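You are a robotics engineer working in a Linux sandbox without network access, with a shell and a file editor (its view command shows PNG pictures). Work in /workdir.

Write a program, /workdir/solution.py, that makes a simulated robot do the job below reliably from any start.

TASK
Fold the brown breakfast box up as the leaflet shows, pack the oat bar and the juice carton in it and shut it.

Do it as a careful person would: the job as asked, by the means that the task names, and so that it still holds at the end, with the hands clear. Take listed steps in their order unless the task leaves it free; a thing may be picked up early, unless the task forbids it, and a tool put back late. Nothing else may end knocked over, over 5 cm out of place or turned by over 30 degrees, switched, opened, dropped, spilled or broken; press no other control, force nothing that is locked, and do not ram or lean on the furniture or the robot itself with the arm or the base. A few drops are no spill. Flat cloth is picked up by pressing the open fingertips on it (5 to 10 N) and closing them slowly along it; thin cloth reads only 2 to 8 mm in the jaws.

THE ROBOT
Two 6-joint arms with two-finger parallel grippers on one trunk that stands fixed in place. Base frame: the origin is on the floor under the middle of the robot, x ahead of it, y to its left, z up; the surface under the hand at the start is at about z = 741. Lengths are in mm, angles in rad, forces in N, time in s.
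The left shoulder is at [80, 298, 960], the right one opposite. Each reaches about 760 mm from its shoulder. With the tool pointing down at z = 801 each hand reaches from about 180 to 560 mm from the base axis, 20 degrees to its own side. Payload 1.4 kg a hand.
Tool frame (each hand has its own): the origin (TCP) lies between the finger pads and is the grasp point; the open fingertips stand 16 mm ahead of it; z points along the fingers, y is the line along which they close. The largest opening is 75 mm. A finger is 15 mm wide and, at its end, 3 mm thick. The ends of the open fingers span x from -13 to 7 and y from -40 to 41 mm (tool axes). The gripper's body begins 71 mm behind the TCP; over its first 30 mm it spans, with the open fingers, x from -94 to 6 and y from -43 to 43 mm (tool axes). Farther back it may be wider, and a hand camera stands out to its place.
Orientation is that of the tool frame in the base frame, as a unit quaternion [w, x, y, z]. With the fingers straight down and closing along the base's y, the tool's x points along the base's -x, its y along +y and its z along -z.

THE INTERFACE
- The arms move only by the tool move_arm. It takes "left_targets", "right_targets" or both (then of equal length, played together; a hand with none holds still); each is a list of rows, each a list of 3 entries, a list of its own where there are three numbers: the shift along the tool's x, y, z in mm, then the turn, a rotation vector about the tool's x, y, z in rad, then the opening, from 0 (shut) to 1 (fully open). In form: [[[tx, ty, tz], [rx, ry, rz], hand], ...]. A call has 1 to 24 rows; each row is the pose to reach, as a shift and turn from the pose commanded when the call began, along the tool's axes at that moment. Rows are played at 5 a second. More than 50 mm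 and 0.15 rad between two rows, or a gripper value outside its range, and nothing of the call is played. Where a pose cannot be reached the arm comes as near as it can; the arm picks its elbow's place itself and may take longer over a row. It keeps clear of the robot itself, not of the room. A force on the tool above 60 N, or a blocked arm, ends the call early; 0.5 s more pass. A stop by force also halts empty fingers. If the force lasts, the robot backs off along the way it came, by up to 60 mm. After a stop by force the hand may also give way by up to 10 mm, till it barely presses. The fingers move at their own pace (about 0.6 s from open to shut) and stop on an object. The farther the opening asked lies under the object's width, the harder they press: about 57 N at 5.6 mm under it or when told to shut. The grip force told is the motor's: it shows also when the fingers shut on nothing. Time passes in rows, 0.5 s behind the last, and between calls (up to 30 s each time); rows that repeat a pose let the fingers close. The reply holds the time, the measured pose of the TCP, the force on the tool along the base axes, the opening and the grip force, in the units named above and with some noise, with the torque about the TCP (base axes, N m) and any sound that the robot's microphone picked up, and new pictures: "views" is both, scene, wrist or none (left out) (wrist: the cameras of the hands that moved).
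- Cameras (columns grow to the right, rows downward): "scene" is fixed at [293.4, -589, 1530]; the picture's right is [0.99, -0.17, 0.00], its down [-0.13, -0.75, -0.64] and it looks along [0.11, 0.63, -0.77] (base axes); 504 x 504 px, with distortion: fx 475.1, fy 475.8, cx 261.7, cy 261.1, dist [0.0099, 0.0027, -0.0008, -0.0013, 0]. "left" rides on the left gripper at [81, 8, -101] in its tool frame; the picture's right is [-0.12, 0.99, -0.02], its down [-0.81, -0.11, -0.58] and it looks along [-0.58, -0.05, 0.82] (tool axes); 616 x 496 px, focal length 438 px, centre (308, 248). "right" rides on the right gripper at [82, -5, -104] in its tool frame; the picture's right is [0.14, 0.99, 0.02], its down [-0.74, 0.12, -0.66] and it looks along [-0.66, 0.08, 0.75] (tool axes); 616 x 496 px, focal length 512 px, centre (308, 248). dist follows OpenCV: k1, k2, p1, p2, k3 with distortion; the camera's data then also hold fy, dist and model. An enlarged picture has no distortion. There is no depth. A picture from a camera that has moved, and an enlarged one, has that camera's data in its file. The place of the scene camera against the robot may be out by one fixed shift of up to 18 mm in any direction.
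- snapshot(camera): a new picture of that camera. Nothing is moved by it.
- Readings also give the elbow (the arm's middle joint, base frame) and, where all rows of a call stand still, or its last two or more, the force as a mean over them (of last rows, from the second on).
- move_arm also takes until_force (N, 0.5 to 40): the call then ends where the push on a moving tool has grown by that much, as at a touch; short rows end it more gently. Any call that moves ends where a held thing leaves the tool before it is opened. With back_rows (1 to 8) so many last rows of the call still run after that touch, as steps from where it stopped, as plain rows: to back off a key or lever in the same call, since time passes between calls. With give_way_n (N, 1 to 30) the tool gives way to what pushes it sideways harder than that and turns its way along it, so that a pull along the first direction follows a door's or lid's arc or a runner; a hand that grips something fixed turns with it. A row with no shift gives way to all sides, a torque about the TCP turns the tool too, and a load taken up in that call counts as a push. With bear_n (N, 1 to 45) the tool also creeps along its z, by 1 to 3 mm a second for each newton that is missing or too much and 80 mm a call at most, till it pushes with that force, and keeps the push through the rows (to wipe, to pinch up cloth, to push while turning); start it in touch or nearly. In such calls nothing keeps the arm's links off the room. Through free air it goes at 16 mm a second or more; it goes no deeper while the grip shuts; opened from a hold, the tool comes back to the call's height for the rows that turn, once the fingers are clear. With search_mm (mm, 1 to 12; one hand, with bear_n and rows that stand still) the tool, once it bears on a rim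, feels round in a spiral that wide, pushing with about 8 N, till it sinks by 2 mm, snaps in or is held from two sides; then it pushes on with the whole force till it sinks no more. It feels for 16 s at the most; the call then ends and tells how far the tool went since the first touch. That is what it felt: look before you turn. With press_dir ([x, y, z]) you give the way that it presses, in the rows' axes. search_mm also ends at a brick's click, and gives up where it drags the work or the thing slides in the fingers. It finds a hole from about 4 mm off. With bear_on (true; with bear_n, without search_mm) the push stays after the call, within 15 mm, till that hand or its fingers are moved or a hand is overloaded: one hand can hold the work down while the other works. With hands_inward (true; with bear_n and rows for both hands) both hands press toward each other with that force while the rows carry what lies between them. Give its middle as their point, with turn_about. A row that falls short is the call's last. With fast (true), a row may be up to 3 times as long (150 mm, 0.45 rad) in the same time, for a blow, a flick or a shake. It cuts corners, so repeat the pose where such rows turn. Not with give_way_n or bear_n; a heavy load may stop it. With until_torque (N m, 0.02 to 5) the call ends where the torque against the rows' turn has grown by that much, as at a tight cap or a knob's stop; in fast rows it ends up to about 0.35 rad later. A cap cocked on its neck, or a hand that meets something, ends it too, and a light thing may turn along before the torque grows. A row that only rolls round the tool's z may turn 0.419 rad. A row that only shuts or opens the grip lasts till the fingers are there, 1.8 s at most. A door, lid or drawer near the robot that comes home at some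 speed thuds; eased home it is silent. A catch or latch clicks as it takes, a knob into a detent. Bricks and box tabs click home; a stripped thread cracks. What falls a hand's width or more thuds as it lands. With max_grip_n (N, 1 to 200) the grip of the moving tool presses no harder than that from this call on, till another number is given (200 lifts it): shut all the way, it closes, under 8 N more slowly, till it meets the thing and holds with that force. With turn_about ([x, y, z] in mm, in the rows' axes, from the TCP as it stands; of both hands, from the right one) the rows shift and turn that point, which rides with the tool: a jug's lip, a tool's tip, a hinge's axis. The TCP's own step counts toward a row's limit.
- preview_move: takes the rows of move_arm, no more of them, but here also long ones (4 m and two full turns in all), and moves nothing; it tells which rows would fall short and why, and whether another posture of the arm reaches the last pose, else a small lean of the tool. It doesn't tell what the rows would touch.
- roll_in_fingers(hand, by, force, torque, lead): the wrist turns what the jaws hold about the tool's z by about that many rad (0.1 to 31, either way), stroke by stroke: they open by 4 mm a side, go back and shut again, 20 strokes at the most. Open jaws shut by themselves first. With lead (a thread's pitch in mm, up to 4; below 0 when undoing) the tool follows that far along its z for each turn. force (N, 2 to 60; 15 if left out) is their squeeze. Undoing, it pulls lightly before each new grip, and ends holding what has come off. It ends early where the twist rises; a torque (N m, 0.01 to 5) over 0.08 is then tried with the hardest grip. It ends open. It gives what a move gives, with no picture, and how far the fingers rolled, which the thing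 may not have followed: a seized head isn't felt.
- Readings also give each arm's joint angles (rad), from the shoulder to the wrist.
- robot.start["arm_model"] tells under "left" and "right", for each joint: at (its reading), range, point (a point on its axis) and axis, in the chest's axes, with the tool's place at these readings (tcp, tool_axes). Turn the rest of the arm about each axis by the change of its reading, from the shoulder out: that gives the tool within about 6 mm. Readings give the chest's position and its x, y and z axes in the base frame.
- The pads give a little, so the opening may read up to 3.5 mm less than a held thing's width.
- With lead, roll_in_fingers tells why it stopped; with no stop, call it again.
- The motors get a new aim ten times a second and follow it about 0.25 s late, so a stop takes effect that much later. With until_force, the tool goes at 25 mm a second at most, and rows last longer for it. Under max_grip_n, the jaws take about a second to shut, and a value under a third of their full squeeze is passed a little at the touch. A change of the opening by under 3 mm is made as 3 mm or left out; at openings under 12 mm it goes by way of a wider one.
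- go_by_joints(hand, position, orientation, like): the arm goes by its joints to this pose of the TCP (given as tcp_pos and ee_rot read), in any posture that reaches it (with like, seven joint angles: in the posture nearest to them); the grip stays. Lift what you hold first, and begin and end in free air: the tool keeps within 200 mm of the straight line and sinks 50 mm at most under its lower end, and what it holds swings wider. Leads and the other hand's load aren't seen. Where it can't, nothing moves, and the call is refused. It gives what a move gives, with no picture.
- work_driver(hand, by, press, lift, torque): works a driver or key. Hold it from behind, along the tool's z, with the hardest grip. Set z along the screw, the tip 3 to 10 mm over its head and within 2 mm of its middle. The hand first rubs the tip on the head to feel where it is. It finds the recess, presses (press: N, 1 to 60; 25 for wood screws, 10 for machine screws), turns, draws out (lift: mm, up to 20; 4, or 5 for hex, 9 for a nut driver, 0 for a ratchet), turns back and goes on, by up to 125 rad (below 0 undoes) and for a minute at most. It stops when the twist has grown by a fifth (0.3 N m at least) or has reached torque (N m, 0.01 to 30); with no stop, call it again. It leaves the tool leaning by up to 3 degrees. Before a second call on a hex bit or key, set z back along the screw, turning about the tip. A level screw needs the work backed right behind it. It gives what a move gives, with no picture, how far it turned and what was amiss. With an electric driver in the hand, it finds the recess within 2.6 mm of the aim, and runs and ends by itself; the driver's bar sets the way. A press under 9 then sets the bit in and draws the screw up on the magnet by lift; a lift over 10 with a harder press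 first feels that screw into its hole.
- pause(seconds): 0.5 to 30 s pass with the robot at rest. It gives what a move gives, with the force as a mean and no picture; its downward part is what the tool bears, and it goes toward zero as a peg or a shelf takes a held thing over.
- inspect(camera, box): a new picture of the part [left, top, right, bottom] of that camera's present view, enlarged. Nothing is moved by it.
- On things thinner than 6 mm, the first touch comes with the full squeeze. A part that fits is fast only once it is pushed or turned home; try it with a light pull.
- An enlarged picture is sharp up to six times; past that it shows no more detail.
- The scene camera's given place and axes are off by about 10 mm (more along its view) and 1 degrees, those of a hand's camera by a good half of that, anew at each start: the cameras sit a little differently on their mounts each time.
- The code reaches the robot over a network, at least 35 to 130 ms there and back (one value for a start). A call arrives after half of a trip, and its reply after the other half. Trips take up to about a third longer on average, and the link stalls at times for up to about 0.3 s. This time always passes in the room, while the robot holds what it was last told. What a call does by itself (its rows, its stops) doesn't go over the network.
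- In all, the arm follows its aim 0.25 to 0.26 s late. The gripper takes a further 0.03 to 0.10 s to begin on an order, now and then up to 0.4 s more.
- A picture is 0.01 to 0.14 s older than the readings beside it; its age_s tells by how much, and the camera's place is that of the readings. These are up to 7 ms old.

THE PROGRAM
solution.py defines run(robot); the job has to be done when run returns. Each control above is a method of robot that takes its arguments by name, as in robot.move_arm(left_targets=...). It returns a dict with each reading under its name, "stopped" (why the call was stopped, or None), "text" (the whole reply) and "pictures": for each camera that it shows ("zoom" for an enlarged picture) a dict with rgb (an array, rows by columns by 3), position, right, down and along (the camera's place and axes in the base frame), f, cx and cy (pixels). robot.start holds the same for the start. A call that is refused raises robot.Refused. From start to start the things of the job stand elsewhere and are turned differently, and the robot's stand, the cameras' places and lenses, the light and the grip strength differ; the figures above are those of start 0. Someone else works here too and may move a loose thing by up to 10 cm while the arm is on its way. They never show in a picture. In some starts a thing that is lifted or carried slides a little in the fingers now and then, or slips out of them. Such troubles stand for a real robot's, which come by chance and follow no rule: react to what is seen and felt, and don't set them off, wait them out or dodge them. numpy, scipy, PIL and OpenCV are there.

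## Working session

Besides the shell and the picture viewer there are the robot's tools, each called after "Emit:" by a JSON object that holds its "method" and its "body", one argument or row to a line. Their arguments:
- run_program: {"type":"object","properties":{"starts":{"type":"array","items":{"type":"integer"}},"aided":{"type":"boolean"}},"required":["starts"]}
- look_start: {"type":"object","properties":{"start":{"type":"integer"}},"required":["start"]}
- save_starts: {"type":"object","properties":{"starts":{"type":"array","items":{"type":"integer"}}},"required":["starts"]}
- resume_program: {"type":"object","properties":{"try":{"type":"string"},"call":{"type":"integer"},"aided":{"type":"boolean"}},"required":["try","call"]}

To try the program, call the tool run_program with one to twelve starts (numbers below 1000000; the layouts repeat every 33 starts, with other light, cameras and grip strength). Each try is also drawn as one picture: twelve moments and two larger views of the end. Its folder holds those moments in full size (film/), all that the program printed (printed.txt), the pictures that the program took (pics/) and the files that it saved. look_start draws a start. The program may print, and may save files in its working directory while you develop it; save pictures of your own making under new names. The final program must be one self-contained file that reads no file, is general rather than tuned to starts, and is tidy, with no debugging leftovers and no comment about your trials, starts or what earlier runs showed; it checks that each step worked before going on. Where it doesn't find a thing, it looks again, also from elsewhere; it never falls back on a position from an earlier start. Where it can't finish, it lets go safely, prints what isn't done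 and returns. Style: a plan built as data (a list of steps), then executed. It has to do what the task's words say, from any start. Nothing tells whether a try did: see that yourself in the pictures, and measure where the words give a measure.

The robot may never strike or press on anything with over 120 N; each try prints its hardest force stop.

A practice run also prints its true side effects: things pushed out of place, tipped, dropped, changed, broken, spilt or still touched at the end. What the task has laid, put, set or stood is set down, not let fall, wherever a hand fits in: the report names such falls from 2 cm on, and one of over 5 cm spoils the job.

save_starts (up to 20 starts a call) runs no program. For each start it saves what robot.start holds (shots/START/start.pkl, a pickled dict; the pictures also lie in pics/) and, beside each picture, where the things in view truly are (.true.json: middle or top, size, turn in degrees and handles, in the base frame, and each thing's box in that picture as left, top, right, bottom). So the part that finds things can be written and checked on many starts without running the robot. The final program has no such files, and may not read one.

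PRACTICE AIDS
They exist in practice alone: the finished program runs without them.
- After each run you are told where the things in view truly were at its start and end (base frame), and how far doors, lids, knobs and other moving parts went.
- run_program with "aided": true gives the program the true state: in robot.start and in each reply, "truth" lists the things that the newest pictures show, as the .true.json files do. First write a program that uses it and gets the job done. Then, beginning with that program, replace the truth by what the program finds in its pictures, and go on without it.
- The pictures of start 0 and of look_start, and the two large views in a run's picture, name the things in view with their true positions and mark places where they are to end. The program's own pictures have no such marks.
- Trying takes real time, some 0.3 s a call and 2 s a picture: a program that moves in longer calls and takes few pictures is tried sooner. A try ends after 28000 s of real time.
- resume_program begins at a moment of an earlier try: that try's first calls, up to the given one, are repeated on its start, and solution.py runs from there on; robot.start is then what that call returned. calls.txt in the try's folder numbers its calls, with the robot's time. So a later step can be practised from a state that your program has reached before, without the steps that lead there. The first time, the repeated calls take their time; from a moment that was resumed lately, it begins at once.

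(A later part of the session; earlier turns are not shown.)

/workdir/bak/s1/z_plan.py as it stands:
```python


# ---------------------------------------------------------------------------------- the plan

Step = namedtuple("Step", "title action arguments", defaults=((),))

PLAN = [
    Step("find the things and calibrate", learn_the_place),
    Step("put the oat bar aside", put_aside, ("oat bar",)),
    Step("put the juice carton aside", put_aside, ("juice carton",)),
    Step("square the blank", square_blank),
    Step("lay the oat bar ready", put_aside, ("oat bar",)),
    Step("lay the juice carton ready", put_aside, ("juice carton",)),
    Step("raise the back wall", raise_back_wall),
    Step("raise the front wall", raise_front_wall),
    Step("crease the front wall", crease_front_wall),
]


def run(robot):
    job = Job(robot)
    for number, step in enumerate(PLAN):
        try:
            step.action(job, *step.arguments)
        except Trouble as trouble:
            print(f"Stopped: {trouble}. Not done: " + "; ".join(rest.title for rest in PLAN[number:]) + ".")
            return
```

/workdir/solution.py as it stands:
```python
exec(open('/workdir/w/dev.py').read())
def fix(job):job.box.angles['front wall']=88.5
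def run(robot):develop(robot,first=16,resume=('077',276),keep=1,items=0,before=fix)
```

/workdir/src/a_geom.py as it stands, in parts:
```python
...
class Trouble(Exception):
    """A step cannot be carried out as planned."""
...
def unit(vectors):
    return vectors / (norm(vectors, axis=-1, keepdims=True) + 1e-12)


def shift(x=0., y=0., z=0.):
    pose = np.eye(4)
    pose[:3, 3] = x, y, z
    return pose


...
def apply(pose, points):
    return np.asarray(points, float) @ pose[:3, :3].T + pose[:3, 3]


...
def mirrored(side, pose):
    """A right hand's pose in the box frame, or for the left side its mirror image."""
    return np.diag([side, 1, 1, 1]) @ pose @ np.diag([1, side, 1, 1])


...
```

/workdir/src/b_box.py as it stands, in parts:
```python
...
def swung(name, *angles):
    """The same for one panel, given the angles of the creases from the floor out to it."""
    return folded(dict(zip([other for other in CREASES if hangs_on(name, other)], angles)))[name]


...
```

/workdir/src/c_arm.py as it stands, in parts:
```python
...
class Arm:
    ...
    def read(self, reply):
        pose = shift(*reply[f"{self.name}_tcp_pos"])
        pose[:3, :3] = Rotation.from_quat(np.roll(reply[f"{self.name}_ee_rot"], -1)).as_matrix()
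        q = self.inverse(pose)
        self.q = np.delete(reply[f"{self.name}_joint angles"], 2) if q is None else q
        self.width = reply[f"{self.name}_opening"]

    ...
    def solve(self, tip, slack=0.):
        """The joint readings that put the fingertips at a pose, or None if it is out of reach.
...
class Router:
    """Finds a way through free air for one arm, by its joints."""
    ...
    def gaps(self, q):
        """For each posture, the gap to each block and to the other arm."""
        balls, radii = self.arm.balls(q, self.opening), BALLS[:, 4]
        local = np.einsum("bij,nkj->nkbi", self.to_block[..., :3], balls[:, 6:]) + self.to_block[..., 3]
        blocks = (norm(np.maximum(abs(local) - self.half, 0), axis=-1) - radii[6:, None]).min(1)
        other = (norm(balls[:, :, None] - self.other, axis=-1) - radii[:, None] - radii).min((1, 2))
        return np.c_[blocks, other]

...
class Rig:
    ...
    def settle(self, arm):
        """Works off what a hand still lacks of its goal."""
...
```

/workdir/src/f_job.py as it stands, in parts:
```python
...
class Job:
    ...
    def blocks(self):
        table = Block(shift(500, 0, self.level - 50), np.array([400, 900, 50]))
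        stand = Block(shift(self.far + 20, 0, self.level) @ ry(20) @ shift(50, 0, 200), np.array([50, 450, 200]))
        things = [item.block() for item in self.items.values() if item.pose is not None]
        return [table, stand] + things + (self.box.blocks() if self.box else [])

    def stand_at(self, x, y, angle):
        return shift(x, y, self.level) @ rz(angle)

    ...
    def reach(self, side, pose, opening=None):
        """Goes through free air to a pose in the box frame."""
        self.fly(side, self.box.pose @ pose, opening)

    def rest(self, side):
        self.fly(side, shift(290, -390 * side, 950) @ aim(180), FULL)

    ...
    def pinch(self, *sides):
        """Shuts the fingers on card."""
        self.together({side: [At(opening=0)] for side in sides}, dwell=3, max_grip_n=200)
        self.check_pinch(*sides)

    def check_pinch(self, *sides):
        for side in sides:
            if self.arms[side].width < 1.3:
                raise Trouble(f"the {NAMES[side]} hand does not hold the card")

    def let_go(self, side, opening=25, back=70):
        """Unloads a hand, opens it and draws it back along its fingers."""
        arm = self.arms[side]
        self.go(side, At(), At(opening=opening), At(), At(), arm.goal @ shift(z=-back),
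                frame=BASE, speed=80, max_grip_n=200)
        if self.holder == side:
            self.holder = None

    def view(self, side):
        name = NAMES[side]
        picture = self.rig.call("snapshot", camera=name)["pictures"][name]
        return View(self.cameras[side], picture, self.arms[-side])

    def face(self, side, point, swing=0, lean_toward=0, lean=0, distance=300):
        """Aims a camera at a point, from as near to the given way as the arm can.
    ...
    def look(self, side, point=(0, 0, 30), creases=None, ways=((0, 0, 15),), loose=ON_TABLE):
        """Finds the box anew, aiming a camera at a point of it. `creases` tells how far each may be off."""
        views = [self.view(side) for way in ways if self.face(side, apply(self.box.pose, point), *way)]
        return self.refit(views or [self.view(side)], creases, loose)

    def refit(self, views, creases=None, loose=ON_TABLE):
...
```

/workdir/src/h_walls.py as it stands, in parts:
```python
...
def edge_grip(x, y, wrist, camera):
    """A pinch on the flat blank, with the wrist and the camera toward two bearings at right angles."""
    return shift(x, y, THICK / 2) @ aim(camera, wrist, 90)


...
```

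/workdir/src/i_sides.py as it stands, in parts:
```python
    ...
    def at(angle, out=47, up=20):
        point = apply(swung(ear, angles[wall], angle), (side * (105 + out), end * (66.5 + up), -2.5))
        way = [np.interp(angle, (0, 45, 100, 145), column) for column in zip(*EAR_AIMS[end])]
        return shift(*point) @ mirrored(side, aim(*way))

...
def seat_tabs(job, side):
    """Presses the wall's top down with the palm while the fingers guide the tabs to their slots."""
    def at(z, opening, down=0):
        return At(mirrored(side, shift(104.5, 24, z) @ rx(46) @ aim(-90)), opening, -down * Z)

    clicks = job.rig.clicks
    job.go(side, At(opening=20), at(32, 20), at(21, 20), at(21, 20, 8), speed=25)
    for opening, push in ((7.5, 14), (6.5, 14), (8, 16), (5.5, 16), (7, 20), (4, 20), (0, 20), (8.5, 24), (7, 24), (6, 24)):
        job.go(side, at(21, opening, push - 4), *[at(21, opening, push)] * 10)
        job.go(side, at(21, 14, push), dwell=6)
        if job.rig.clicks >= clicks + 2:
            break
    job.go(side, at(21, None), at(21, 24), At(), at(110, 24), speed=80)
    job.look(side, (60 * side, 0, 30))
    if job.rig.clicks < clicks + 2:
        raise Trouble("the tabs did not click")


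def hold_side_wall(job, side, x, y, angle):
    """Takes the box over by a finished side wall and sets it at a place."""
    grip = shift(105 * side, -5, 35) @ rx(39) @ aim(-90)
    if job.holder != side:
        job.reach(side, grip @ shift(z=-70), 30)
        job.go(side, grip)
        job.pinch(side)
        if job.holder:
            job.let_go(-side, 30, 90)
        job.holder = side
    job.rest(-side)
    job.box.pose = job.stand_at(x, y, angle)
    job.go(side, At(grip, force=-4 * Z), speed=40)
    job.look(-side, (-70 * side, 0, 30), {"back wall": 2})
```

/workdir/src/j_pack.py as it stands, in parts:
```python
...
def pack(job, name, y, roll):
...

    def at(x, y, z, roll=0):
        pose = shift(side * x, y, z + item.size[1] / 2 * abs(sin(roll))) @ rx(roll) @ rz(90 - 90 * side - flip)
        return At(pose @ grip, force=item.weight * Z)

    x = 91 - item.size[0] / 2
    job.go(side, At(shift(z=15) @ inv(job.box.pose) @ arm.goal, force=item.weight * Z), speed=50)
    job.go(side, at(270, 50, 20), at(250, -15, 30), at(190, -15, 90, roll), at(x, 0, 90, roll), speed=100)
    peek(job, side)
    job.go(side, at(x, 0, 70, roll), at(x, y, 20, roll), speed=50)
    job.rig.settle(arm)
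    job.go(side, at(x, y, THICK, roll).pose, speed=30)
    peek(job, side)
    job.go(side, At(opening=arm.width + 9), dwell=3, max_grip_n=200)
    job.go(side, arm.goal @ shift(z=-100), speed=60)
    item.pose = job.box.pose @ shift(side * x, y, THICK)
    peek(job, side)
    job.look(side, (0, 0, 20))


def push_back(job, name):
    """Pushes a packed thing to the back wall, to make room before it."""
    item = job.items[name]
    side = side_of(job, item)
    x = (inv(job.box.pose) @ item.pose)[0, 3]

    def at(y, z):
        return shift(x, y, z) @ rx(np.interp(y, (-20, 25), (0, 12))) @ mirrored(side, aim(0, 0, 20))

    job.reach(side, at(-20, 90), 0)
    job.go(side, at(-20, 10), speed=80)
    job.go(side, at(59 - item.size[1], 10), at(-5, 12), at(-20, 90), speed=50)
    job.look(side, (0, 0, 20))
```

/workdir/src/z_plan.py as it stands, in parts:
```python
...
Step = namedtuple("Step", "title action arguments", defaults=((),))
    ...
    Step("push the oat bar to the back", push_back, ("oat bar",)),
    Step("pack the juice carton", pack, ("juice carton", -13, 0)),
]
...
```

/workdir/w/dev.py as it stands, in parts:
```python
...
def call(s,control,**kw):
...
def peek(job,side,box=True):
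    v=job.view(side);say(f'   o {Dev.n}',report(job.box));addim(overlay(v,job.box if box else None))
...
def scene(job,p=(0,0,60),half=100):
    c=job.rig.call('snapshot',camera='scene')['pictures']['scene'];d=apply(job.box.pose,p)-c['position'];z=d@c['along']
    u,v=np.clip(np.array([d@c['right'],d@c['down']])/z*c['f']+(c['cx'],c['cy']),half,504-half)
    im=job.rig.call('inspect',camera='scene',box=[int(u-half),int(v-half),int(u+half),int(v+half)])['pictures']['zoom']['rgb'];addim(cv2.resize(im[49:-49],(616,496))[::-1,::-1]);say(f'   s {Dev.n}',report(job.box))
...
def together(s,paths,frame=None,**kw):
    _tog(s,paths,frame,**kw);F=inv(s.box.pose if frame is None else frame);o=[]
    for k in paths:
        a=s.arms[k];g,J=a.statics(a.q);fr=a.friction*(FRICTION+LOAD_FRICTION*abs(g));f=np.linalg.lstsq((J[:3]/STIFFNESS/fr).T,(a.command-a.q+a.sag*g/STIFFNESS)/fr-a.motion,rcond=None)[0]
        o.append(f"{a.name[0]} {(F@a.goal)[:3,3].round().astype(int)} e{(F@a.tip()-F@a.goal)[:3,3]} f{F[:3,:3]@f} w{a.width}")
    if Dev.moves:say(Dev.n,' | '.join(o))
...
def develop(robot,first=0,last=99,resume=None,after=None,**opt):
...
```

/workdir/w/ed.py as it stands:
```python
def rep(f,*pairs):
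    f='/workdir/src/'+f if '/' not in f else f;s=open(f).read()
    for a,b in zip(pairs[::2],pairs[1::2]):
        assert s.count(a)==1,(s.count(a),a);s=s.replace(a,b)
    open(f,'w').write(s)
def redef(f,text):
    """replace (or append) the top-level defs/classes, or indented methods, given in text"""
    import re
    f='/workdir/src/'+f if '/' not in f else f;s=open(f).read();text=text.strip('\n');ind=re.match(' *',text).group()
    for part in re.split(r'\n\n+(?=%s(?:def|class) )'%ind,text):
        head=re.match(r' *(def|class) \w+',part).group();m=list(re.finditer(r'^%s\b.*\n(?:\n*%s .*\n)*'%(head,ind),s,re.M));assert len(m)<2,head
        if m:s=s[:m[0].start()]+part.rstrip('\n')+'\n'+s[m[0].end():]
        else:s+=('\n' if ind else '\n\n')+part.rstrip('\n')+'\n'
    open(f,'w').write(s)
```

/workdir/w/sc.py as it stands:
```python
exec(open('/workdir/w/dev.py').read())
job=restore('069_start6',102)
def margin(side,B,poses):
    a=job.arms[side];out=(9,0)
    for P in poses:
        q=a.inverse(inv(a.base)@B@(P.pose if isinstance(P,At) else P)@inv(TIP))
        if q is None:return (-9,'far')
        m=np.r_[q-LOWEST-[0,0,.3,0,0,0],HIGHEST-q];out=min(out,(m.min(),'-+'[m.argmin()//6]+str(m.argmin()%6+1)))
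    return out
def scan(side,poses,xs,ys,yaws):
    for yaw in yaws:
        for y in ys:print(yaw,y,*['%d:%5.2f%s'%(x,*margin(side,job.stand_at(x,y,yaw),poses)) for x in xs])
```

```bash
cd /workdir && sed -i 's/job.go(side, arm.goal @ shift(z=-100), speed=60)/job.go(side, shift(z=20) @ arm.goal @ shift(z=-70), frame=BASE, speed=60)/' src/j_pack.py && python w/dry.py | sed -n '8,$p'
```

```text
  gap 290 l ['pack:26'] oat:4f2@0.0
   o 292 
   o 295 
  gap 296 l ['pack:32'] f:5f2@0.1
   o 298 
   # 300 0.86/155 moved [0.3 0.5 0. ] 0.2 
== 300: 17 push the oat bar to the back
  gap 302 l ['push_back:49'] f:5f2@1.0
  gap 303 l ['push_back:50'] f:5f2@0.3 oat:-2f10@0.2
   # 305 0.86/156 moved [0.4 0.5 0. ] 0.2 
== 305: 18 pack the juice carton
  gap 308 l ['hold_side_wall:97'] lfe:-2f2@0.1 lbe:4f2@0.1 low:-4f10@0.1 lwt:-6f34@0.1 liw:-6f34@0.1
  gap 309 r ['hold_side_wall:99'] rfe:-2f4@0.1 row:-5f41@0.1 rwt:-5f34@0.1 riw:-5f23@0.1
  gap 311 l ['hold_side_wall:103'] rfe:-6f41@0.0 row:-8f41@0.0 rwt:-7f34@0.0 riw:-8f41@0.1 lfe:-8f41@1.0 lbe:7f2@1.0 low:-8f41@1.0 lwt:-8f41@1.0 liw:-8f41@0.9
   # 314 0.80/194 moved [ 0.6 -0.1  0.2] -0.2 
   i 318 juice carton 0.3 [ 581.7 -336.8] -2 [85.6 49.8 31.6] 
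  gap 321 r ['take:106'] table:7f2@1.0
  gap 322 r ['take:108'] table:7f2@0.1 jui:-4f23@0.1
  gap 323 r ['pack:25'] jui:-3f18@0.2
  gap 324 r ['pack:26'] jui:-2f7@0.0
   o 326 
  gap 328 r ['pack:30'] f:7f2@1.0
   o 329 
  gap 330 r ['pack:32'] f:7f2@0.1 fw:2f68@0.1
  gap 331 r ['pack:33'] fw:4f58@0.1
   o 332 
   # 334 0.89/148 moved [-0.4  0.6  0.1] -0.3 
== 334: end
done 6s
```

Emit:
{"method": "resume_program", "body": {
  "try": "077_start6",
  "call": 276,
  "aided": true
}}

```text
start 6: the program ran to its end; ended at 841 s after 66 calls; force stops 0; side effects: togo left side is still touched; togo left inner is still touched; picture: runs/078_start6/film.png
truly, at the start (base frame, mm): brown breakfast box middle [405.0, 51.0, 734.0], turned -86.0 degrees; oat bar middle [398.0, 422.0, 742.0], turned -111.0 degrees; brown breakfast box inside top [409.0, 51.0, 735.0], turned -86.0 degrees; juice carton middle [639.0, -189.0, 748.0], turned -176.0 degrees; brown breakfast box left front ear middle [297.0, 179.0, 734.0], turned to -0.0 degrees (shut 90.0, open 0.0); brown breakfast box left outer wall middle [396.0, 194.0, 734.0], turned to 0.0 degrees (shut 90.0, open 0.0); brown breakfast box left wall top middle [393.0, 231.0, 734.0], turned to 0.0 degrees (shut 90.0, open 0.0); brown breakfast box left inner wall middle [391.0, 269.0, 734.0], turned to 0.0 degrees (shut 90.0, open 0.0); brown breakfast box front wall middle [304.0, 45.0, 734.0], turned to 0.0 degrees (shut 90.0, open 0.0); brown breakfast box left back ear middle [496.0, 192.0, 734.0], turned to 0.0 degrees (shut 90.0, open 0.0); brown breakfast box back wall middle [506.0, 57.0, 734.0], turned to -0.0 degrees (shut 90.0, open 0.0); brown breakfast box right inner wall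 middle [418.0, -167.0, 734.0], turned to 0.0 degrees (shut 90.0, open 0.0); brown breakfast box right front ear middle [314.0, -90.0, 734.0], turned to -0.0 degrees (shut 90.0, open 0.0); brown breakfast box right outer wall middle [414.0, -92.0, 734.0], turned to 0.0 degrees (shut 90.0, open 0.0); brown breakfast box right wall top middle [416.0, -130.0, 734.0], turned to 0.0 degrees (shut 90.0, open 0.0); brown breakfast box left lid wing middle [598.0, 186.0, 734.0], turned to 0.0 degrees (shut 90.0, open 0.0)
truly, at the end (base frame, mm): brown breakfast box middle [453.0, 87.0, 734.0], turned -117.0 degrees; oat bar middle [498.0, 98.0, 745.0], turned 61.0 degrees; juice carton middle [425.0, 59.0, 759.0], turned -26.0 degrees; brown breakfast box left inner wall middle [498.0, 178.0, 769.0], turned to 93.3 degrees (shut 90.0, open 0.0); brown breakfast box left outer wall middle [501.0, 184.0, 769.0], turned to 89.6 degrees (shut 90.0, open 0.0); brown breakfast box left front ear middle [467.0, 197.0, 768.0], turned to 89.6 degrees (shut 90.0, open 0.0); brown breakfast box left wall top middle [500.0, 181.0, 803.0], turned to 87.1 degrees (shut 90.0, open 0.0); brown breakfast box left back ear middle [533.0, 164.0, 768.0], turned to 89.6 degrees (shut 90.0, open 0.0); brown breakfast box right wall top middle [406.0, -7.0, 803.0], turned to 85.9 degrees (shut 90.0, open 0.0); brown breakfast box right lid wing middle [459.0, -54.0, 869.0], turned to -1.2 degrees (shut 90.0, open 0.0); brown breakfast box right front ear middle [373.0, 9.0, 768.0], turned to 89.6 degrees (shut 90.0, open 0.0); brown breakfast box right outer wall middle [404.0, -10.0, 769.0], turned to 89.6 degrees (shut 90.0, open 0.0); brown breakfast box right inner wall middle [407.0,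 -4.0, 769.0], turned to 93.5 degrees (shut 90.0, open 0.0); brown breakfast box front wall middle [393.0, 117.0, 768.0], turned to 89.2 degrees (shut 90.0, open 0.0); brown breakfast box left lid wing middle [569.0, 166.0, 869.0], turned to -0.5 degrees (shut 90.0, open 0.0); brown breakfast box right back ear middle [439.0, -24.0, 768.0], turned to 89.6 degrees (shut 90.0, open 0.0)
truly, parts that move: brown breakfast box left front ear turns from 90 (shut) to 0 (open) degrees: -0 at the start, -43.1 to 143.8 on the way, 89.6 at the end; brown breakfast box left outer wall turns from 90 (shut) to 0 (open) degrees: 0 at the start, 0 to 90.3 on the way, 89.6 at the end; brown breakfast box left wall top turns from 90 (shut) to 0 (open) degrees: 0 at the start, 0 to 98 on the way, 87.1 at the end; brown breakfast box left inner wall turns from 90 (shut) to 0 (open) degrees: 0 at the start, 0 to 108.8 on the way, 93.3 at the end; brown breakfast box front wall turns from 90 (shut) to 0 (open) degrees: 0 at the start, 0 to 91.2 on the way, 89.2 at the end; brown breakfast box left back ear turns from 90 (shut) to 0 (open) degrees: 0 at the start, -0.6 to 143 on the way, 89.6 at the end; brown breakfast box back wall turns from 90 (shut) to 0 (open) degrees: -0 at the start, -0 to 90.4 on the way, 89.3 at the end; brown breakfast box right inner wall turns from 90 (shut) to 0 (open) degrees: 0 at the start, 0 to 104.8 on the way, 93.5 at the end
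done 253s
```

```bash
cd /workdir && w/lg
```

```text
078_start6
== 276: 16 pack the oat bar
278 r [105 -5 35] e[-10.6 -3.3 -0.8] f[1.7 0.6 -4.4] w8.6
 # 280 0.89/255 moved [-9.4 -5.5 0.1] 1.8 ERR [2.6 0.2 -2.9] 0.2 t2 fw=89(89) riw=90(94) lwt=90(86)
 i 284 oat bar 0.7 [581.1 337.3] 4 [111.5 38.2 18.2] ERR [2.4 -0.6 -0.4] -0 true size [113.0, 39.0, 18.0]
287 l [0 0 8] e[-2. -0.1 -1.6] f[-0.2 0. 0.8] w62.1
290 l [-313 315 8] e[-1.5 -4.4 0.5] f[-0.2 -0.5 2.3] w38.9
291 l [-313 315 23] e[1.2 2.7 6.1] f[0. -0.1 -0.1] w38.9
293 l [-35 -2 103] e[3.8 0. -0.1] f[-1.6 -0.6 2. ] w38.9
 o 294 ERR [1.2 0.6 -2.9] -0.2 t2 riw=90(94) lwt=90(86)
295 l [-35 20 33] e[-2.3 0.4 -1.8] f[-0. -0.2 1. ] w38.9
298 l [-35 20 16] e[-2.4 -2.1 0.9] f[0.7 0.5 -0.9] w38.9
 o 299 ERR [0.9 0.8 -2.9] -0.4 t1 riw=90(94) lwt=90(86)
300 l [-35 20 16] e[-0.3 -1.5 -0.3] f[-0.1 0.1 0.2] w47.8
301 l [418 -29 839] e[-0.4 -1.4 2.2] f[0. 0.3 0.1] w47.8
 o 302 ERR [0.8 0.6 -1.9] -0.3 t1 riw=90(94) lwt=90(86)
 # 304 0.88/223 moved [0.7 -0.5 0.7] 0.3 ERR [1.4 0.1 -1.2] 0.0 t1 riw=90(94) lwt=90(86)
== 304: 17 push the oat bar to the back
306 l [-36 -20 10] e[-6.1 -2. -1.7] f[0.3 0.1 1. ] w0.0
307 l [-36 -20 90] e[4. 1.7 3. ] f[0.6 -0. -2.1] w0.0
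 # 309 0.88/217 moved [0.4 0.6 0.6] 0.1 ERR [1.4 0.9 -0.6] 0.1 t1 riw=90(94) lwt=90(86)
== 309: 18 pack the juice carton
311 l [-105 -5 35] e[-6.6 -1. -4.3] f[0.5 0. 0.3] w30.2
312 l [-105 -5 35] e[-0.4 -0.4 -4.2] f[-0.7 -0.5 1.3] w8.6
313 r [439 -211 844] e[2.7 2.3 3.4] f[0.7 -0.1 -1.8] w29.7
316 l [-105 -5 35] e[5.5 -6. -5.2] f[-0.5 -1.9 -0.5] w8.6
 # 318 0.95/243 moved [5.1 -7.8 -0.1] -1.1 ERR [-0.6 0.7 -2.1] -0.3 t1 rwt=90(86)
 i 322 juice carton 0.7 [581.6 -336.4] -3 [85.5 49.8 31.8] ERR [-0.3 0.7 0.4] 1 true size [52.0, 88.0, 30.0]
325 r [3 0 8] e[-1.4 -1.5 -2.4] f[-0.9 0.2 2.3] w75.1
328 r [319 316 9] e[2.5 -5.5 -2.2] f[-0.1 0.1 1.4] w51.3
329 r [319 316 24] e[0.1 -0.1 -0.3] f[0.1 -0.3 2.1] w51.3
331 r [46 0 99] e[-3.3 -0.2 -3.3] f[0.8 -0.1 2.3] w51.3
 o 332 ERR [-0.2 0.7 -2.1] -0.4 t1 rwt=90(86)
333 r [46 -13 29] e[2.9 -1.1 -3. ] f[0.1 0. 2.2] w51.3
336 r [46 -13 12] e[-5.7 0.8 10.9] f[-0.5 0.2 -2.4] w51.3
 o 337 ERR [0.3 1.4 -1.1] 0.0 t1 rwt=90(86)
338 r [46 -13 12] e[-2.1 -0.2 -0.9] f[0.2 0. -0.1] w60.2
339 r [399 32 836] e[1.7 1.3 1.2] f[-0.4 -0.3 0.4] w60.2
 o 340 ERR [0.4 1.4 -0.1] 0.0 rwt=90(86)
 # 342 0.95/211 moved [0.5 -1.6 0.3] -0.1 ERR [0.8 -0.2 0.2] -0.1 rwt=90(86)
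== 342: end
done 253s
```

View /workdir/w/m.png

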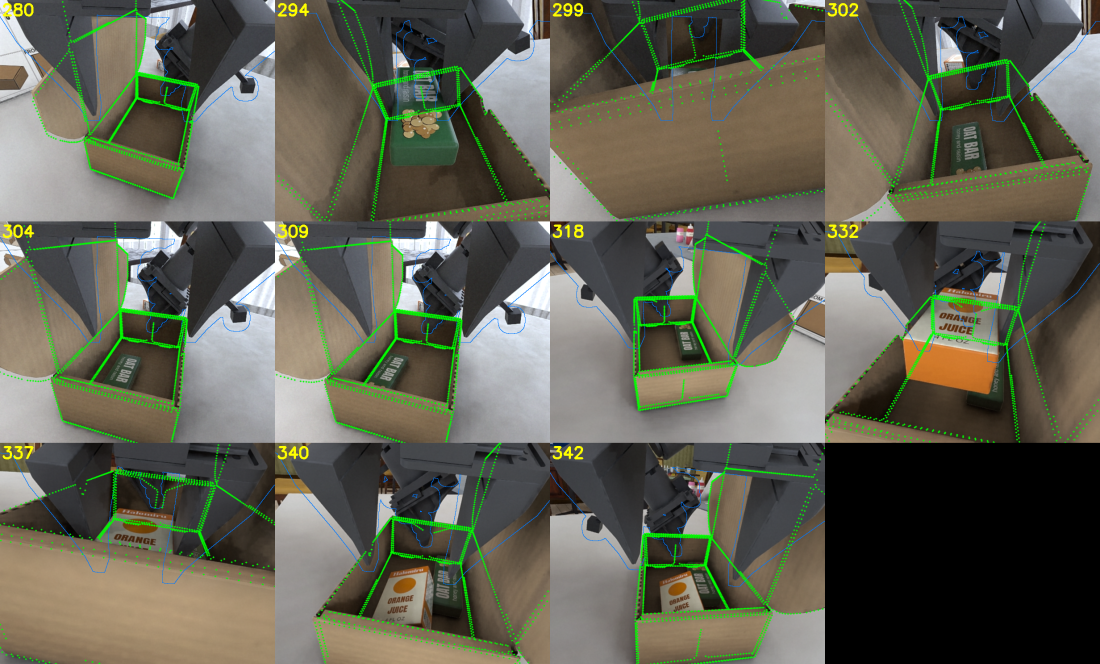

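```bash
cd /workdir && python - <<'E'
exec(open('w/ed.py').read())
rep('j_pack.py','''    peek(job, side)
    job.go(side, at(x, 0, 70''','''    job.go(side, at(x, 0, 70''','''    peek(job, side)
    job.go(side, At(opening''','''    job.go(side, At(opening''','''    peek(job, side)
''','','''    job.go(side, at(59 - item.size[1], 10), at(-5, 12), at(-20, 90), speed=50)
''','''    job.go(side, At(at(60 - item.size[1], 10), force=.7 * Y), speed=50, dwell=3)
    job.go(side, at(-5, 12), at(-20, 90), speed=80)
''','''    job.go(side, at(-20, 10), speed=80)
''','''    job.go(side, at(-20, 10), speed=80)
    job.rig.settle(job.arms[side])
''')
rep('i_sides.py','''    job.go(side, At(grip, force=-4 * Z), speed=40)
''','''    job.go(side, At(grip, force=-2 * Z), At(), At(), At(opening=22), speed=40, dwell=2)
    job.rig.settle(job.arms[side])
    job.pinch(side)
    job.go(side, At(force=-2 * Z))
''')
open('src/k_lid.py','w').write('''

# ----------------------------------------------------------------------------------- the lid

def flap_grip(wall, flap, out=0):
    upright = shift(35, 66.5, 240) @ aim(0, 0, 55) @ shift(z=-out)
    return swung("flap", wall, 0, flap) @ inv(swung("flap", 90)) @ upright


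def wing_grip(side, wall, lid, wing, out=0):
    return swung(f"{NAMES[side]} wing", wall, lid, wing) @ mirrored(side, edge_grip(143, 216, 45, -45)) @ shift(z=-out)


def on_flap(wall, lid, flap, off=0, push=0):
    """Two fingertips on the flap, pushing toward the lid's hinge."""
    point = apply(swung("flap", wall, lid, flap), (0, 305, -2.5 - off))
    orientation = rx(np.interp(lid + flap, (85, 175), (20, 55))) @ aim(-90)
    return At(shift(*point) @ orientation, 50, push * unit((0, 66.5, 65) - point))


def on_lid(wall, lid, off=0, push=0):
    point = apply(swung("lid", wall, lid), (45, 252, -2.5 - off))
    return At(shift(*point) @ ry(35) @ rx(12) @ aim(-40), 0, -push * Z)


def backstop(y, z):
    return shift(-20 - (z - 52) * 1.1, y, z) @ aim(205, 202, 40)
''')
rep('z_plan.py','("juice carton", -13, 0)','("juice carton", -17, -4)')
E
cat > /tmp/a.py <<'E'
exec(open('/workdir/w/sc.py').read())
print('flap');scan(1,[flap_grip(89,f,o) for f,o in((0,70),(0,0),(30,0),(60,0),(90,0),(45,70))],(400,430,460,490),(-40,20,80),(-100,-85,-70))
W=[(0,0,80),(0,0,0),(0,45,0),(0,96,0),(37,96,0),(32,86,40),(15,60,60)]
for s in(1,):
  for w in W:print(w,end=' ');scan(s,[wing_grip(s,89,*w)],(400,430,460,490,520),(0,),(-90,))
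print('push');scan(1,[on_flap(89,*w) for w in((50,40,30),(50,80),(50,120),(70,120),(70,100,20))],(430,460,490),(0,50),(-90,-75))
for a in((205,202,40),(190,185,35),(180,180,30)):print('stop',a);scan(-1,[shift(-10,85,45)@aim(*a)],(430,460,490),(0,50),(-90,-75))
E
python /tmp/a.py
```

```text
flap
-100 -40 400:-0.18-4 430:-0.10-4 460:-0.02-4 490: 0.06-4
-100 20 400:-0.07-4 430:-0.00-4 460: 0.07-4 490: 0.14-4
-100 80 400: 0.06-4 430: 0.11-4 460: 0.17-4 490: 0.23-4
-85 -40 400:-0.11-4 430:-9.00far 460:-9.00far 490:-9.00far
-85 20 400:-0.03-4 430:-9.00far 460:-9.00far 490:-9.00far
-85 80 400: 0.07-4 430:-9.00far 460:-9.00far 490:-9.00far
-70 -40 400:-9.00far 430:-9.00far 460:-9.00far 490:-9.00far
-70 20 400:-9.00far 430:-9.00far 460:-9.00far 490:-9.00far
-70 80 400:-9.00far 430:-9.00far 460:-9.00far 490:-9.00far
(0, 0, 80) -90 0 400: 0.21+4 430: 0.12+4 460:-0.04+4 490:-9.00far 520:-9.00far
(0, 0, 0) -90 0 400: 0.57+4 430: 0.48+4 460: 0.37+4 490: 0.18+4 520:-9.00far
(0, 45, 0) -90 0 400: 0.90+3 430: 1.03+3 460: 1.16+3 490: 1.15-5 520: 1.14-5
(0, 96, 0) -90 0 400: 1.03+3 430: 1.07+5 460: 1.09+5 490: 1.12+5 520: 1.14+5
(37, 96, 0) -90 0 400: 0.24-4 430: 0.24-4 460: 0.26-4 490: 0.29-4 520: 0.34-4
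(32, 86, 40) -90 0 400: 0.23+3 430: 0.29+3 460: 0.37+3 490: 0.45-4 520: 0.48-4
(15, 60, 60) -90 0 400: 0.39+3 430: 0.47+3 460: 0.57+3 490: 0.67+3 520: 0.78+3
push
-90 0 430: 0.53+4 460: 0.50+4 490: 0.46+4
-90 50 430: 0.41+4 460: 0.37+4 490: 0.29+4
-75 0 430: 0.63+3 460: 0.61+4 490: 0.57+4
-75 50 430: 0.55+4 460: 0.51+4 490: 0.46+4
stop (205, 202, 40)
-90 0 430: 1.09-5 460: 0.96-3 490: 0.72-3
-90 50 430: 1.04-5 460: 1.03-5 490: 0.86-3
-75 0 430: 1.24-5 460: 1.19-3 490: 1.00-3
-75 50 430: 1.18-5 460: 1.17-5 490: 1.11-3
stop (190, 185, 35)
-90 0 430: 0.83-3 460: 0.55-3 490:-9.00far
-90 50 430: 0.89+4 460: 0.71-3 490: 0.35-3
-75 0 430: 1.11-3 460: 0.91-3 490: 0.65-3
-75 50 430: 1.07-5 460: 1.02-3 490: 0.79-3
stop (180, 180, 30)
-90 0 430: 0.68-3 460: 0.32-3 490:-9.00far
-90 50 430: 0.74+4 460: 0.57-3 490:-9.00far
-75 0 430: 0.96+4 460: 0.74-3 490: 0.42-3
-75 50 430: 0.97+4 460: 0.86+4 490: 0.61-3
```

```bash
cd /workdir && cat >> w/sc.py <<'E'
def trunk(side,B,poses):
    a=job.arms[side];r=Router(a,job.arms[-side],job.blocks()[:1],30);Q=[a.solve(B@(P.pose if isinstance(P,At) else P),.3) for P in poses]
    return np.array([-99,-99]) if any(q is None for q in Q) else r.gaps(np.array(Q)).min(0)[:2].round()
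E
cat > /tmp/a.py <<'E'
exec(open('/workdir/w/sc.py').read())
R=[]
for lean,X0 in((45,25),(55,35),(65,50),(75,60),(85,62)):
  G=lambda f,o:swung("flap",89,0,f)@inv(swung("flap",90))@shift(X0,66.5,238)@aim(0,0,lean)@shift(z=-o)
  P=[G(*w) for w in((0,60),(0,0),(30,0),(60,0),(88,0),(45,60))];S=[]
  for x,y,a in itertools.product(range(380,521,20),range(-40,161,40),range(-120,-79,5)):
    B=job.stand_at(x,y,a);S.append((margin(1,B,P),x,y,a))
  S.sort(reverse=True)
  for m,*p in S[:4]:print(lean,round(m[0],2),m[1],p,trunk(1,job.stand_at(*p),P),margin(-1,job.stand_at(*p),[shift(-105,-5,35)@rx(39)@aim(-90)]))
for x in(450,470,490,510):print(x,trunk(1,job.stand_at(x,0,-90),[wing_grip(1,89,*w) for w in[(37,96,0),(32,86,40),(15,60,60)]]),trunk(1,job.stand_at(x,0,-90),[on_flap(89,70,120),on_flap(89,70,100,30)]))
E
python /tmp/a.py
```

```text
45 0.57 -4 [440, 160, -120] [ 67. 169.] (np.float64(0.9026264646855631), '+3')
45 0.55 -4 [420, 160, -120] [ 55. 169.] (np.float64(0.810121145294866), '+3')
45 0.53 -4 [400, 160, -120] [ 46. 169.] (np.float64(0.7204111202298833), '+3')
45 0.52 -4 [380, 160, -120] [ 39. 168.] (np.float64(0.6331348309716707), '+3')
55 0.52 -4 [500, 160, -120] [103. 167.] (np.float64(1.2021319027763269), '+3')
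55 0.49 -4 [500, 160, -115] [108. 167.] (np.float64(1.1343288248145482), '+3')
55 0.49 -3 [520, 160, -120] [119. 168.] (np.float64(1.2229976280451902), '-5')
55 0.49 -4 [480, 160, -120] [ 88. 167.] (np.float64(1.09796755674656), '+3')
65 0.43 -4 [520, 160, -120] [116. 164.] (np.float64(1.2229976280451902), '-5')
65 0.42 -4 [520, 160, -105] [145. 164.] (np.float64(1.113828542882933), '+3')
65 0.42 -4 [520, 160, -115] [124. 164.] (np.float64(1.2403732763530615), '+3')
65 0.42 -4 [520, 160, -110] [134. 164.] (np.float64(1.1743482218477665), '+3')
75 0.43 -3 [520, 160, -95] [189. 162.] (np.float64(1.0100274276350603), '+3')
75 0.41 -4 [520, 160, -100] [173. 162.] (np.float64(1.058968018291055), '+3')
75 0.39 -4 [500, 160, -95] [171. 161.] (np.float64(0.9140128890706625), '+3')
75 0.38 -4 [520, 160, -105] [157. 161.] (np.float64(1.113828542882933), '+3')
85 0.42 -4 [520, 160, -100] [195. 153.] (np.float64(1.058968018291055), '+3')
85 0.39 -4 [520, 160, -105] [177. 153.] (np.float64(1.113828542882933), '+3')
85 0.37 -4 [500, 160, -100] [176. 153.] (np.float64(0.960972154264133), '+3')
85 0.37 -4 [520, 120, -100] [192. 153.] (np.float64(1.0783484787041522), '+3')
450 [37. 29.] [25. 67.]
470 [49. 29.] [45. 67.]
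490 [63. 29.] [65. 68.]
510 [78. 30.] [85. 68.]
```

```bash
cd /workdir && python - <<'E'
exec(open('w/ed.py').read())
open('src/k_lid.py','w').write('''

# ----------------------------------------------------------------------------------- the lid

def fold_flap(job):
    """Pinches the tuck flap on the upright lid and bends it forward."""
    def grip(flap, out=0):
        upright = shift(30, 66.5, 240) @ aim(0, 0, 50) @ shift(z=-out)
        return swung("flap", angles["back wall"], angles["lid"], flap) @ inv(swung("flap", 90)) @ upright

    angles = job.box.angles
    hold_side_wall(job, -1, 450, 110, -115)
    job.look(1, (60, 66, 170), {"lid": 3, "flap": 4}, ((0, 0, 45),))
    job.reach(1, grip(angles["flap"], 70), 50)
    job.go(1, grip(angles["flap"]))
    job.pinch(1)
    job.go(1, *map(grip, np.linspace(angles["flap"], 92, 7)), speed=80)
    peek(job, 1)
    job.rig.call("pause", seconds=3)
    job.go(1, *map(grip, (75, 60, 45)), speed=80)
    job.let_go(1)
    angles["flap"] = 42
    job.look(1, (60, 50, 170), {"lid": 3, "flap": 10}, ((0, 0, 45),))
    if angles["flap"] < 25:
        raise Trouble("the flap is not folded")


def fold_wings(job):
    """Both hands fold the wings and lower the lid till they are between the side walls; one then presses it on."""
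    def grip(side, lid, wing, out=0):
        fold = swung(f"{NAMES[side]} wing", angles["back wall"], lid, wing)
        return fold @ mirrored(side, edge_grip(143, 216, 45, -45)) @ shift(z=-out)

    def both(*stages, force=(0, 0, 0)):
        job.together({side: [At(grip(side, *stage), force=force) for stage in stages] for side in NAMES}, speed=70)

    def leave(side):
        job.go(side, At(grip(side, 38, 88), 20), At(), At(), grip(side, 33, 86, 40), grip(side, 15, 60, 60), speed=80)

    def on_lid(lid, off=0, push=0):
        point = apply(swung("lid", angles["back wall"], lid), (55, 248, -2.5 - off))
        return At(shift(*point) @ aim(-60, -40, 35), 0, -push * Z)

    angles = job.box.angles
    hold_side_wall(job, -1, 410, 0, -90)
    job.let_go(-1, 30, 90)
    for side in NAMES:
        job.look(side, (70 * side, 66, 110), {"lid": 3, "flap": 4, f"{NAMES[side]} wing": 3}, ((0, 0, 30),))
    lid = angles["lid"]
    for side in NAMES:
        job.reach(side, grip(side, lid, 0, 70), 50)
    both((lid, 0))
    job.pinch(*NAMES)
    both(*[(lid, wing) for wing in (15, 30, 45)])
    job.box.pose = job.stand_at(465, 0, -90)
    both(*[(lid, wing) for wing in (45, 60, 75, 90, 98)])
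    both(*[(angle, 98) for angle in np.linspace(lid, 40, 5)], (40, 90), force=-2 * Z)
    job.check_pinch(*NAMES)
    angles.update({"lid": 39, "left wing": 90, "right wing": 90})
    scene(job, (0, 0, 100), 110)
    leave(1)
    job.reach(1, on_lid(39, 35).pose, 0)
    job.go(1, on_lid(39), speed=50)
    peek(job, 1)
    leave(-1)
    job.go(1, *[on_lid(angle, push=1.5) for angle in (45, 52, 60, 66)], speed=50)
    job.rig.call("pause", seconds=8)
    scene(job, (0, 0, 100), 110)
    job.go(1, on_lid(55), on_lid(45), on_lid(40, 30), speed=40)
    angles["lid"] = 50
    look_at_lid(job)


def look_at_lid(job):
    views = [job.view(side) for side in NAMES if job.face(side, apply(job.box.pose, (0, -10, 90)), 50, 50, 35)]
    return job.refit(views, {"lid": 10, "flap": 15, "left wing": 8, "right wing": 8})


def tuck_flap(job):
    """Pushes the flap in under the half-shut lid and takes it down behind the front wall.

    The left hand backs the box meanwhile.
    """
    def on_flap(lid, flap, push=0, off=0):
        point = apply(swung("flap", angles["back wall"], lid, flap), (0, 305, -2.5 - off))
        orientation = rx(np.interp(lid + flap, (85, 175), (20, 55))) @ aim(-90)
        return At(shift(*point) @ orientation, 50, push * unit((0, 66.5, 65) - point))

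    def behind(y, out=0):
        return shift(-10, y, 45) @ aim(195, 190, 38) @ shift(z=-out)

    def press(*stages):
        path = list(itertools.starmap(on_flap, stages))
        job.together({1: path, -1: [At(force=-point.force * Y) for point in path]}, speed=45, dwell=2)

    angles = job.box.angles
    lid, flap = angles["lid"], angles["flap"]
    job.reach(-1, behind(105, 60), 0)
    job.go(-1, behind(100), behind(84), speed=50)
    job.reach(1, on_flap(lid, flap, off=30).pose, 50)
    press((lid, flap), *zip(np.linspace(lid, 52, 5), np.linspace(flap + 12, 120, 5), (1, 2.3, 3.3, 4, 4.7)))
    peek(job, 1)
    press((61, 120, 4.7), (70, 118, 4.7))
    peek(job, 1)
    press((70, 104, 1), (68, 100, 0, 20))
    job.together({1: [on_flap(60, 95, off=50)], -1: [behind(100), behind(105, 60)]})
    angles.update({"lid": 68, "flap": 102})
    look_at_lid(job)


def press_lid(job):
    def on_lid(lid, push=0, off=0):
        point = apply(swung("lid", angles["back wall"], lid), (0, 250, -2.5 - off))
        return At(shift(*point) @ rx(15) @ aim(-90), 60, -push * Z)

    angles = job.box.angles
    job.reach(1, on_lid(angles["lid"], off=30).pose, 60)
    job.go(1, *map(on_lid, np.linspace(angles["lid"], 91, 4), (0, 2, 3, 4)), on_lid(91, 12), speed=35)
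    job.rig.call("pause", seconds=10)
    peek(job, 1)
    job.go(1, on_lid(91), on_lid(91, off=60))
    angles.update({"lid": 90, "flap": 90})
    look_at_lid(job)
''')
rep('z_plan.py','''("juice carton", -17, -4)),
''','''("juice carton", -17, -4)),
    Step("fold the tuck flap", fold_flap),
    Step("fold the wings into the box", fold_wings),
    Step("tuck the flap in", tuck_flap),
    Step("press the lid shut", press_lid),
''')
E
cat > solution.py <<'E'
exec(open('/workdir/w/dev.py').read())
def run(robot):develop(robot,first=19,resume=('078',342),keep=1,items=0)
E
python w/dry.py | grep -v hold_side
```

```text
== 342: 19 fold the tuck flap
   # 348 0.70/176 moved [ 0.4 -0.   0.1] -0.1 
   # 350 0.93/239 moved [ 0.   0.3 -0.1] -0.2 
  gap 353 r ['fold_flap:16'] flap:-3f2@0.1
  gap 354 r ['fold_flap:17'] flap:-6f34@0.1
   o 355 
   # 360 0.93/244 moved [-1.   0.6 -0.2] -0.1  flap=41
== 360: 20 fold the wings into the box
   # 366 0.98/258 moved [ 0.5 -0.5  0.1] 0.0 
  gap 367 l ['fold_wings:46'] lfe:-2f2@0.1 lbe:6f2@0.1 low:-7f34@0.1 lwt:-7f34@0.1 liw:-4f10@0.1 jui:-2f2@0.1
   # 369 0.93/164 moved [-0.4  0.9 -0. ] -0.2 
   # 371 0.93/192 moved [ 0.3  1.5 -0.1] -0.0 
  gap 375 r ['fold_wings:53'] rw:-3f18@0.1
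  gap 375 l ['fold_wings:53'] lw:-2f2@0.1
  gap 376 r ['both:35'] rw:-5f23@0.1
  gap 376 l ['both:35'] lw:-4f18@0.1
  gap 377 r ['both:35'] flap:0f78@1.0 arm:11@1.0
  gap 377 l ['both:35'] flap:0f78@1.0 arm:11@1.0
  gap 378 r ['both:35'] flap:0f78@0.1 arm:11@0.0 joint:0.07
  gap 378 l ['both:35'] flap:0f78@0.1 arm:11@0.0 joint:0.07
  gap 379 r ['leave:38'] flap:-1f78@0.1 rw:5f18@0.1 joint:0.15
  gap 381 r ['fold_wings:63'] lid:-3f4@1.0 flap:-1f18@1.0
   o 382 
  gap 383 l ['leave:38'] flap:-1f78@0.1 lw:5f18@0.1 joint:0.11
  gap 384 r ['fold_wings:66'] lid:-5f23@0.4 flap:-13f68@0.9
  gap 386 r ['fold_wings:69'] lid:-5f23@0.5 flap:-12f68@0.0
   # 391 0.95/523 moved [0.7 0.  0.2] -0.0  lid=50 rw=85 lw=85
== 391: 21 tuck the flap in
  gap 393 l ['tuck_flap:99'] bw:-3f34@1.0 lid:-3f34@1.0
  gap 395 r ['press:94'] flap:-12f58@0.8
  gap 395 l ['press:94'] bw:-5f34@0.9 lid:-5f34@0.9
   o 396 
  gap 397 r ['press:94'] flap:-13f68@0.3
  gap 397 l ['press:94'] bw:-5f34@0.8 lid:-5f34@0.8
   o 398 
  gap 399 r ['press:94'] fw:7f2@0.3 flap:-8f78@0.1
  gap 399 l ['press:94'] bw:-5f34@0.1 lid:-5f34@0.1
  gap 400 l ['tuck_flap:106'] bw:2f34@0.1 lid:2f34@0.1
   # 405 0.97/520 moved [-0.   0.   0.1] 0.0  lid=68 flap=95 lw=81
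== 405: 22 press the lid shut
  gap 407 r ['press_lid:118'] lid:-8f41@0.8 flap:-8f49@1.0 arm:16@0.3
   o 409 
  gap 410 r ['press_lid:121'] lid:-9f41@0.6 flap:-8f49@0.1
   # 414 0.94/511 moved [-0.2  0.1  0.2] -0.0  lid=90 flap=90 rw=81
== 414: end
done 10s
```

```bash
cd /workdir && python - <<'E'
exec(open('w/ed.py').read())
rep('k_lid.py','np.linspace(lid, 40, 5)], (40, 90)','np.linspace(lid, 34, 5)], (39, 90)','behind(84)','behind(86)',
'''    angles = job.box.angles
    job.reach(1, on_lid(angles["lid"], off=30).pose, 60)''','''    angles = job.box.angles
    job.rest(-1)
    job.reach(1, on_lid(angles["lid"], off=30).pose, 60)''')
E
```

```text
(no output)
```

Emit:
{"method": "resume_program", "body": {
  "try": "078_start6",
  "call": 342,
  "aided": true
}}

```text
start 6: the program ran to its end; ended at 980 s after 60 calls; force stops 0; side effects: togo back is still touched; picture: runs/079_start6/film.png
truly, at the start (base frame, mm): brown breakfast box middle [405.0, 51.0, 734.0], turned -86.0 degrees; oat bar middle [398.0, 422.0, 742.0], turned -111.0 degrees; brown breakfast box inside top [409.0, 51.0, 735.0], turned -86.0 degrees; juice carton middle [639.0, -189.0, 748.0], turned -176.0 degrees; brown breakfast box left front ear middle [297.0, 179.0, 734.0], turned to -0.0 degrees (shut 90.0, open 0.0); brown breakfast box left outer wall middle [396.0, 194.0, 734.0], turned to 0.0 degrees (shut 90.0, open 0.0); brown breakfast box left wall top middle [393.0, 231.0, 734.0], turned to 0.0 degrees (shut 90.0, open 0.0); brown breakfast box left inner wall middle [391.0, 269.0, 734.0], turned to 0.0 degrees (shut 90.0, open 0.0); brown breakfast box front wall middle [304.0, 45.0, 734.0], turned to 0.0 degrees (shut 90.0, open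 0.0); brown breakfast box left back ear middle [496.0, 192.0, 734.0], turned to 0.0 degrees (shut 90.0, open 0.0); brown breakfast box back wall middle [506.0, 57.0, 734.0], turned to -0.0 degrees (shut 90.0, open 0.0); brown breakfast box right inner wall middle [418.0, -167.0, 734.0], turned to 0.0 degrees (shut 90.0, open 0.0); brown breakfast box right front ear middle [314.0, -90.0, 734.0], turned to -0.0 degrees (shut 90.0, open 0.0); brown breakfast box right outer wall middle [414.0, -92.0, 734.0], turned to 0.0 degrees (shut 90.0, open 0.0); brown breakfast box right wall top middle [416.0, -130.0, 734.0], turned to 0.0 degrees (shut 90.0, open 0.0); brown breakfast box left lid wing middle [598.0, 186.0, 734.0], turned to 0.0 degrees (shut 90.0, open 0.0)
truly, at the end (base frame, mm): brown breakfast box middle [475.0, 0.0, 734.0], turned -91.0 degrees; oat bar middle [513.0, 31.0, 745.0], turned 89.0 degrees; brown breakfast box inside top [479.0, 0.0, 735.0], turned -91.0 degrees; juice carton middle [463.0, -34.0, 751.0], turned 3.0 degrees; brown breakfast box back wall middle [541.0, 0.0, 769.0], turned to 91.1 degrees (shut 90.0, open 0.0); brown breakfast box tuck flap middle [417.0, 1.0, 896.0], turned to 39.4 degrees (shut 90.0, open 0.0); brown breakfast box lid middle [494.0, 0.0, 848.0], turned to 44.5 degrees (shut 90.0, open 0.0); brown breakfast box left inner wall middle [476.0, 102.0, 769.0], turned to 93.5 degrees (shut 90.0, open 0.0); brown breakfast box left wall top middle [476.0, 106.0, 803.0], turned to 85.9 degrees (shut 90.0, open 0.0); brown breakfast box left lid wing middle [476.0, 98.0, 831.0], turned to 88.1 degrees (shut 90.0, open 0.0); brown breakfast box left outer wall middle [476.0, 109.0, 769.0], turned to 89.6 degrees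 (shut 90.0, open 0.0); brown breakfast box right inner wall middle [474.0, -101.0, 769.0], turned to 93.6 degrees (shut 90.0, open 0.0); brown breakfast box right lid wing middle [474.0, -97.0, 831.0], turned to 88.1 degrees (shut 90.0, open 0.0); brown breakfast box right wall top middle [474.0, -105.0, 803.0], turned to 85.8 degrees (shut 90.0, open 0.0); brown breakfast box front wall middle [408.0, 1.0, 768.0], turned to 89.5 degrees (shut 90.0, open 0.0); brown breakfast box right outer wall middle [474.0, -108.0, 769.0], turned to 89.6 degrees (shut 90.0, open 0.0)
truly, parts that move: brown breakfast box left front ear turns from 90 (shut) to 0 (open) degrees: -0 at the start, -0 to 89.6 on the way, 89.6 at the end; brown breakfast box left outer wall turns from 90 (shut) to 0 (open) degrees: 0 at the start, 0 to 89.9 on the way, 89.6 at the end; brown breakfast box left wall top turns from 90 (shut) to 0 (open) degrees: 0 at the start, 0 to 87.2 on the way, 85.9 at the end; brown breakfast box left inner wall turns from 90 (shut) to 0 (open) degrees: 0 at the start, 0 to 93.8 on the way, 93.5 at the end; brown breakfast box front wall turns from 90 (shut) to 0 (open) degrees: 0 at the start, 0 to 89.5 on the way, 89.5 at the end; brown breakfast box left back ear turns from 90 (shut) to 0 (open) degrees: 0 at the start, 0 to 89.6 on the way, 89.6 at the end; brown breakfast box back wall turns from 90 (shut) to 0 (open) degrees: -0 at the start, -0 to 91.1 on the way, 91.1 at the end; brown breakfast box right inner wall turns from 90 (shut) to 0 (open) degrees: 0 at the start, 0 to 93.8 on the way, 93.6 at the end
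TROUBLE 402 a move was stopped: out of reach ['tuck_flap:100', 'reach:40', 'fly:36']
```

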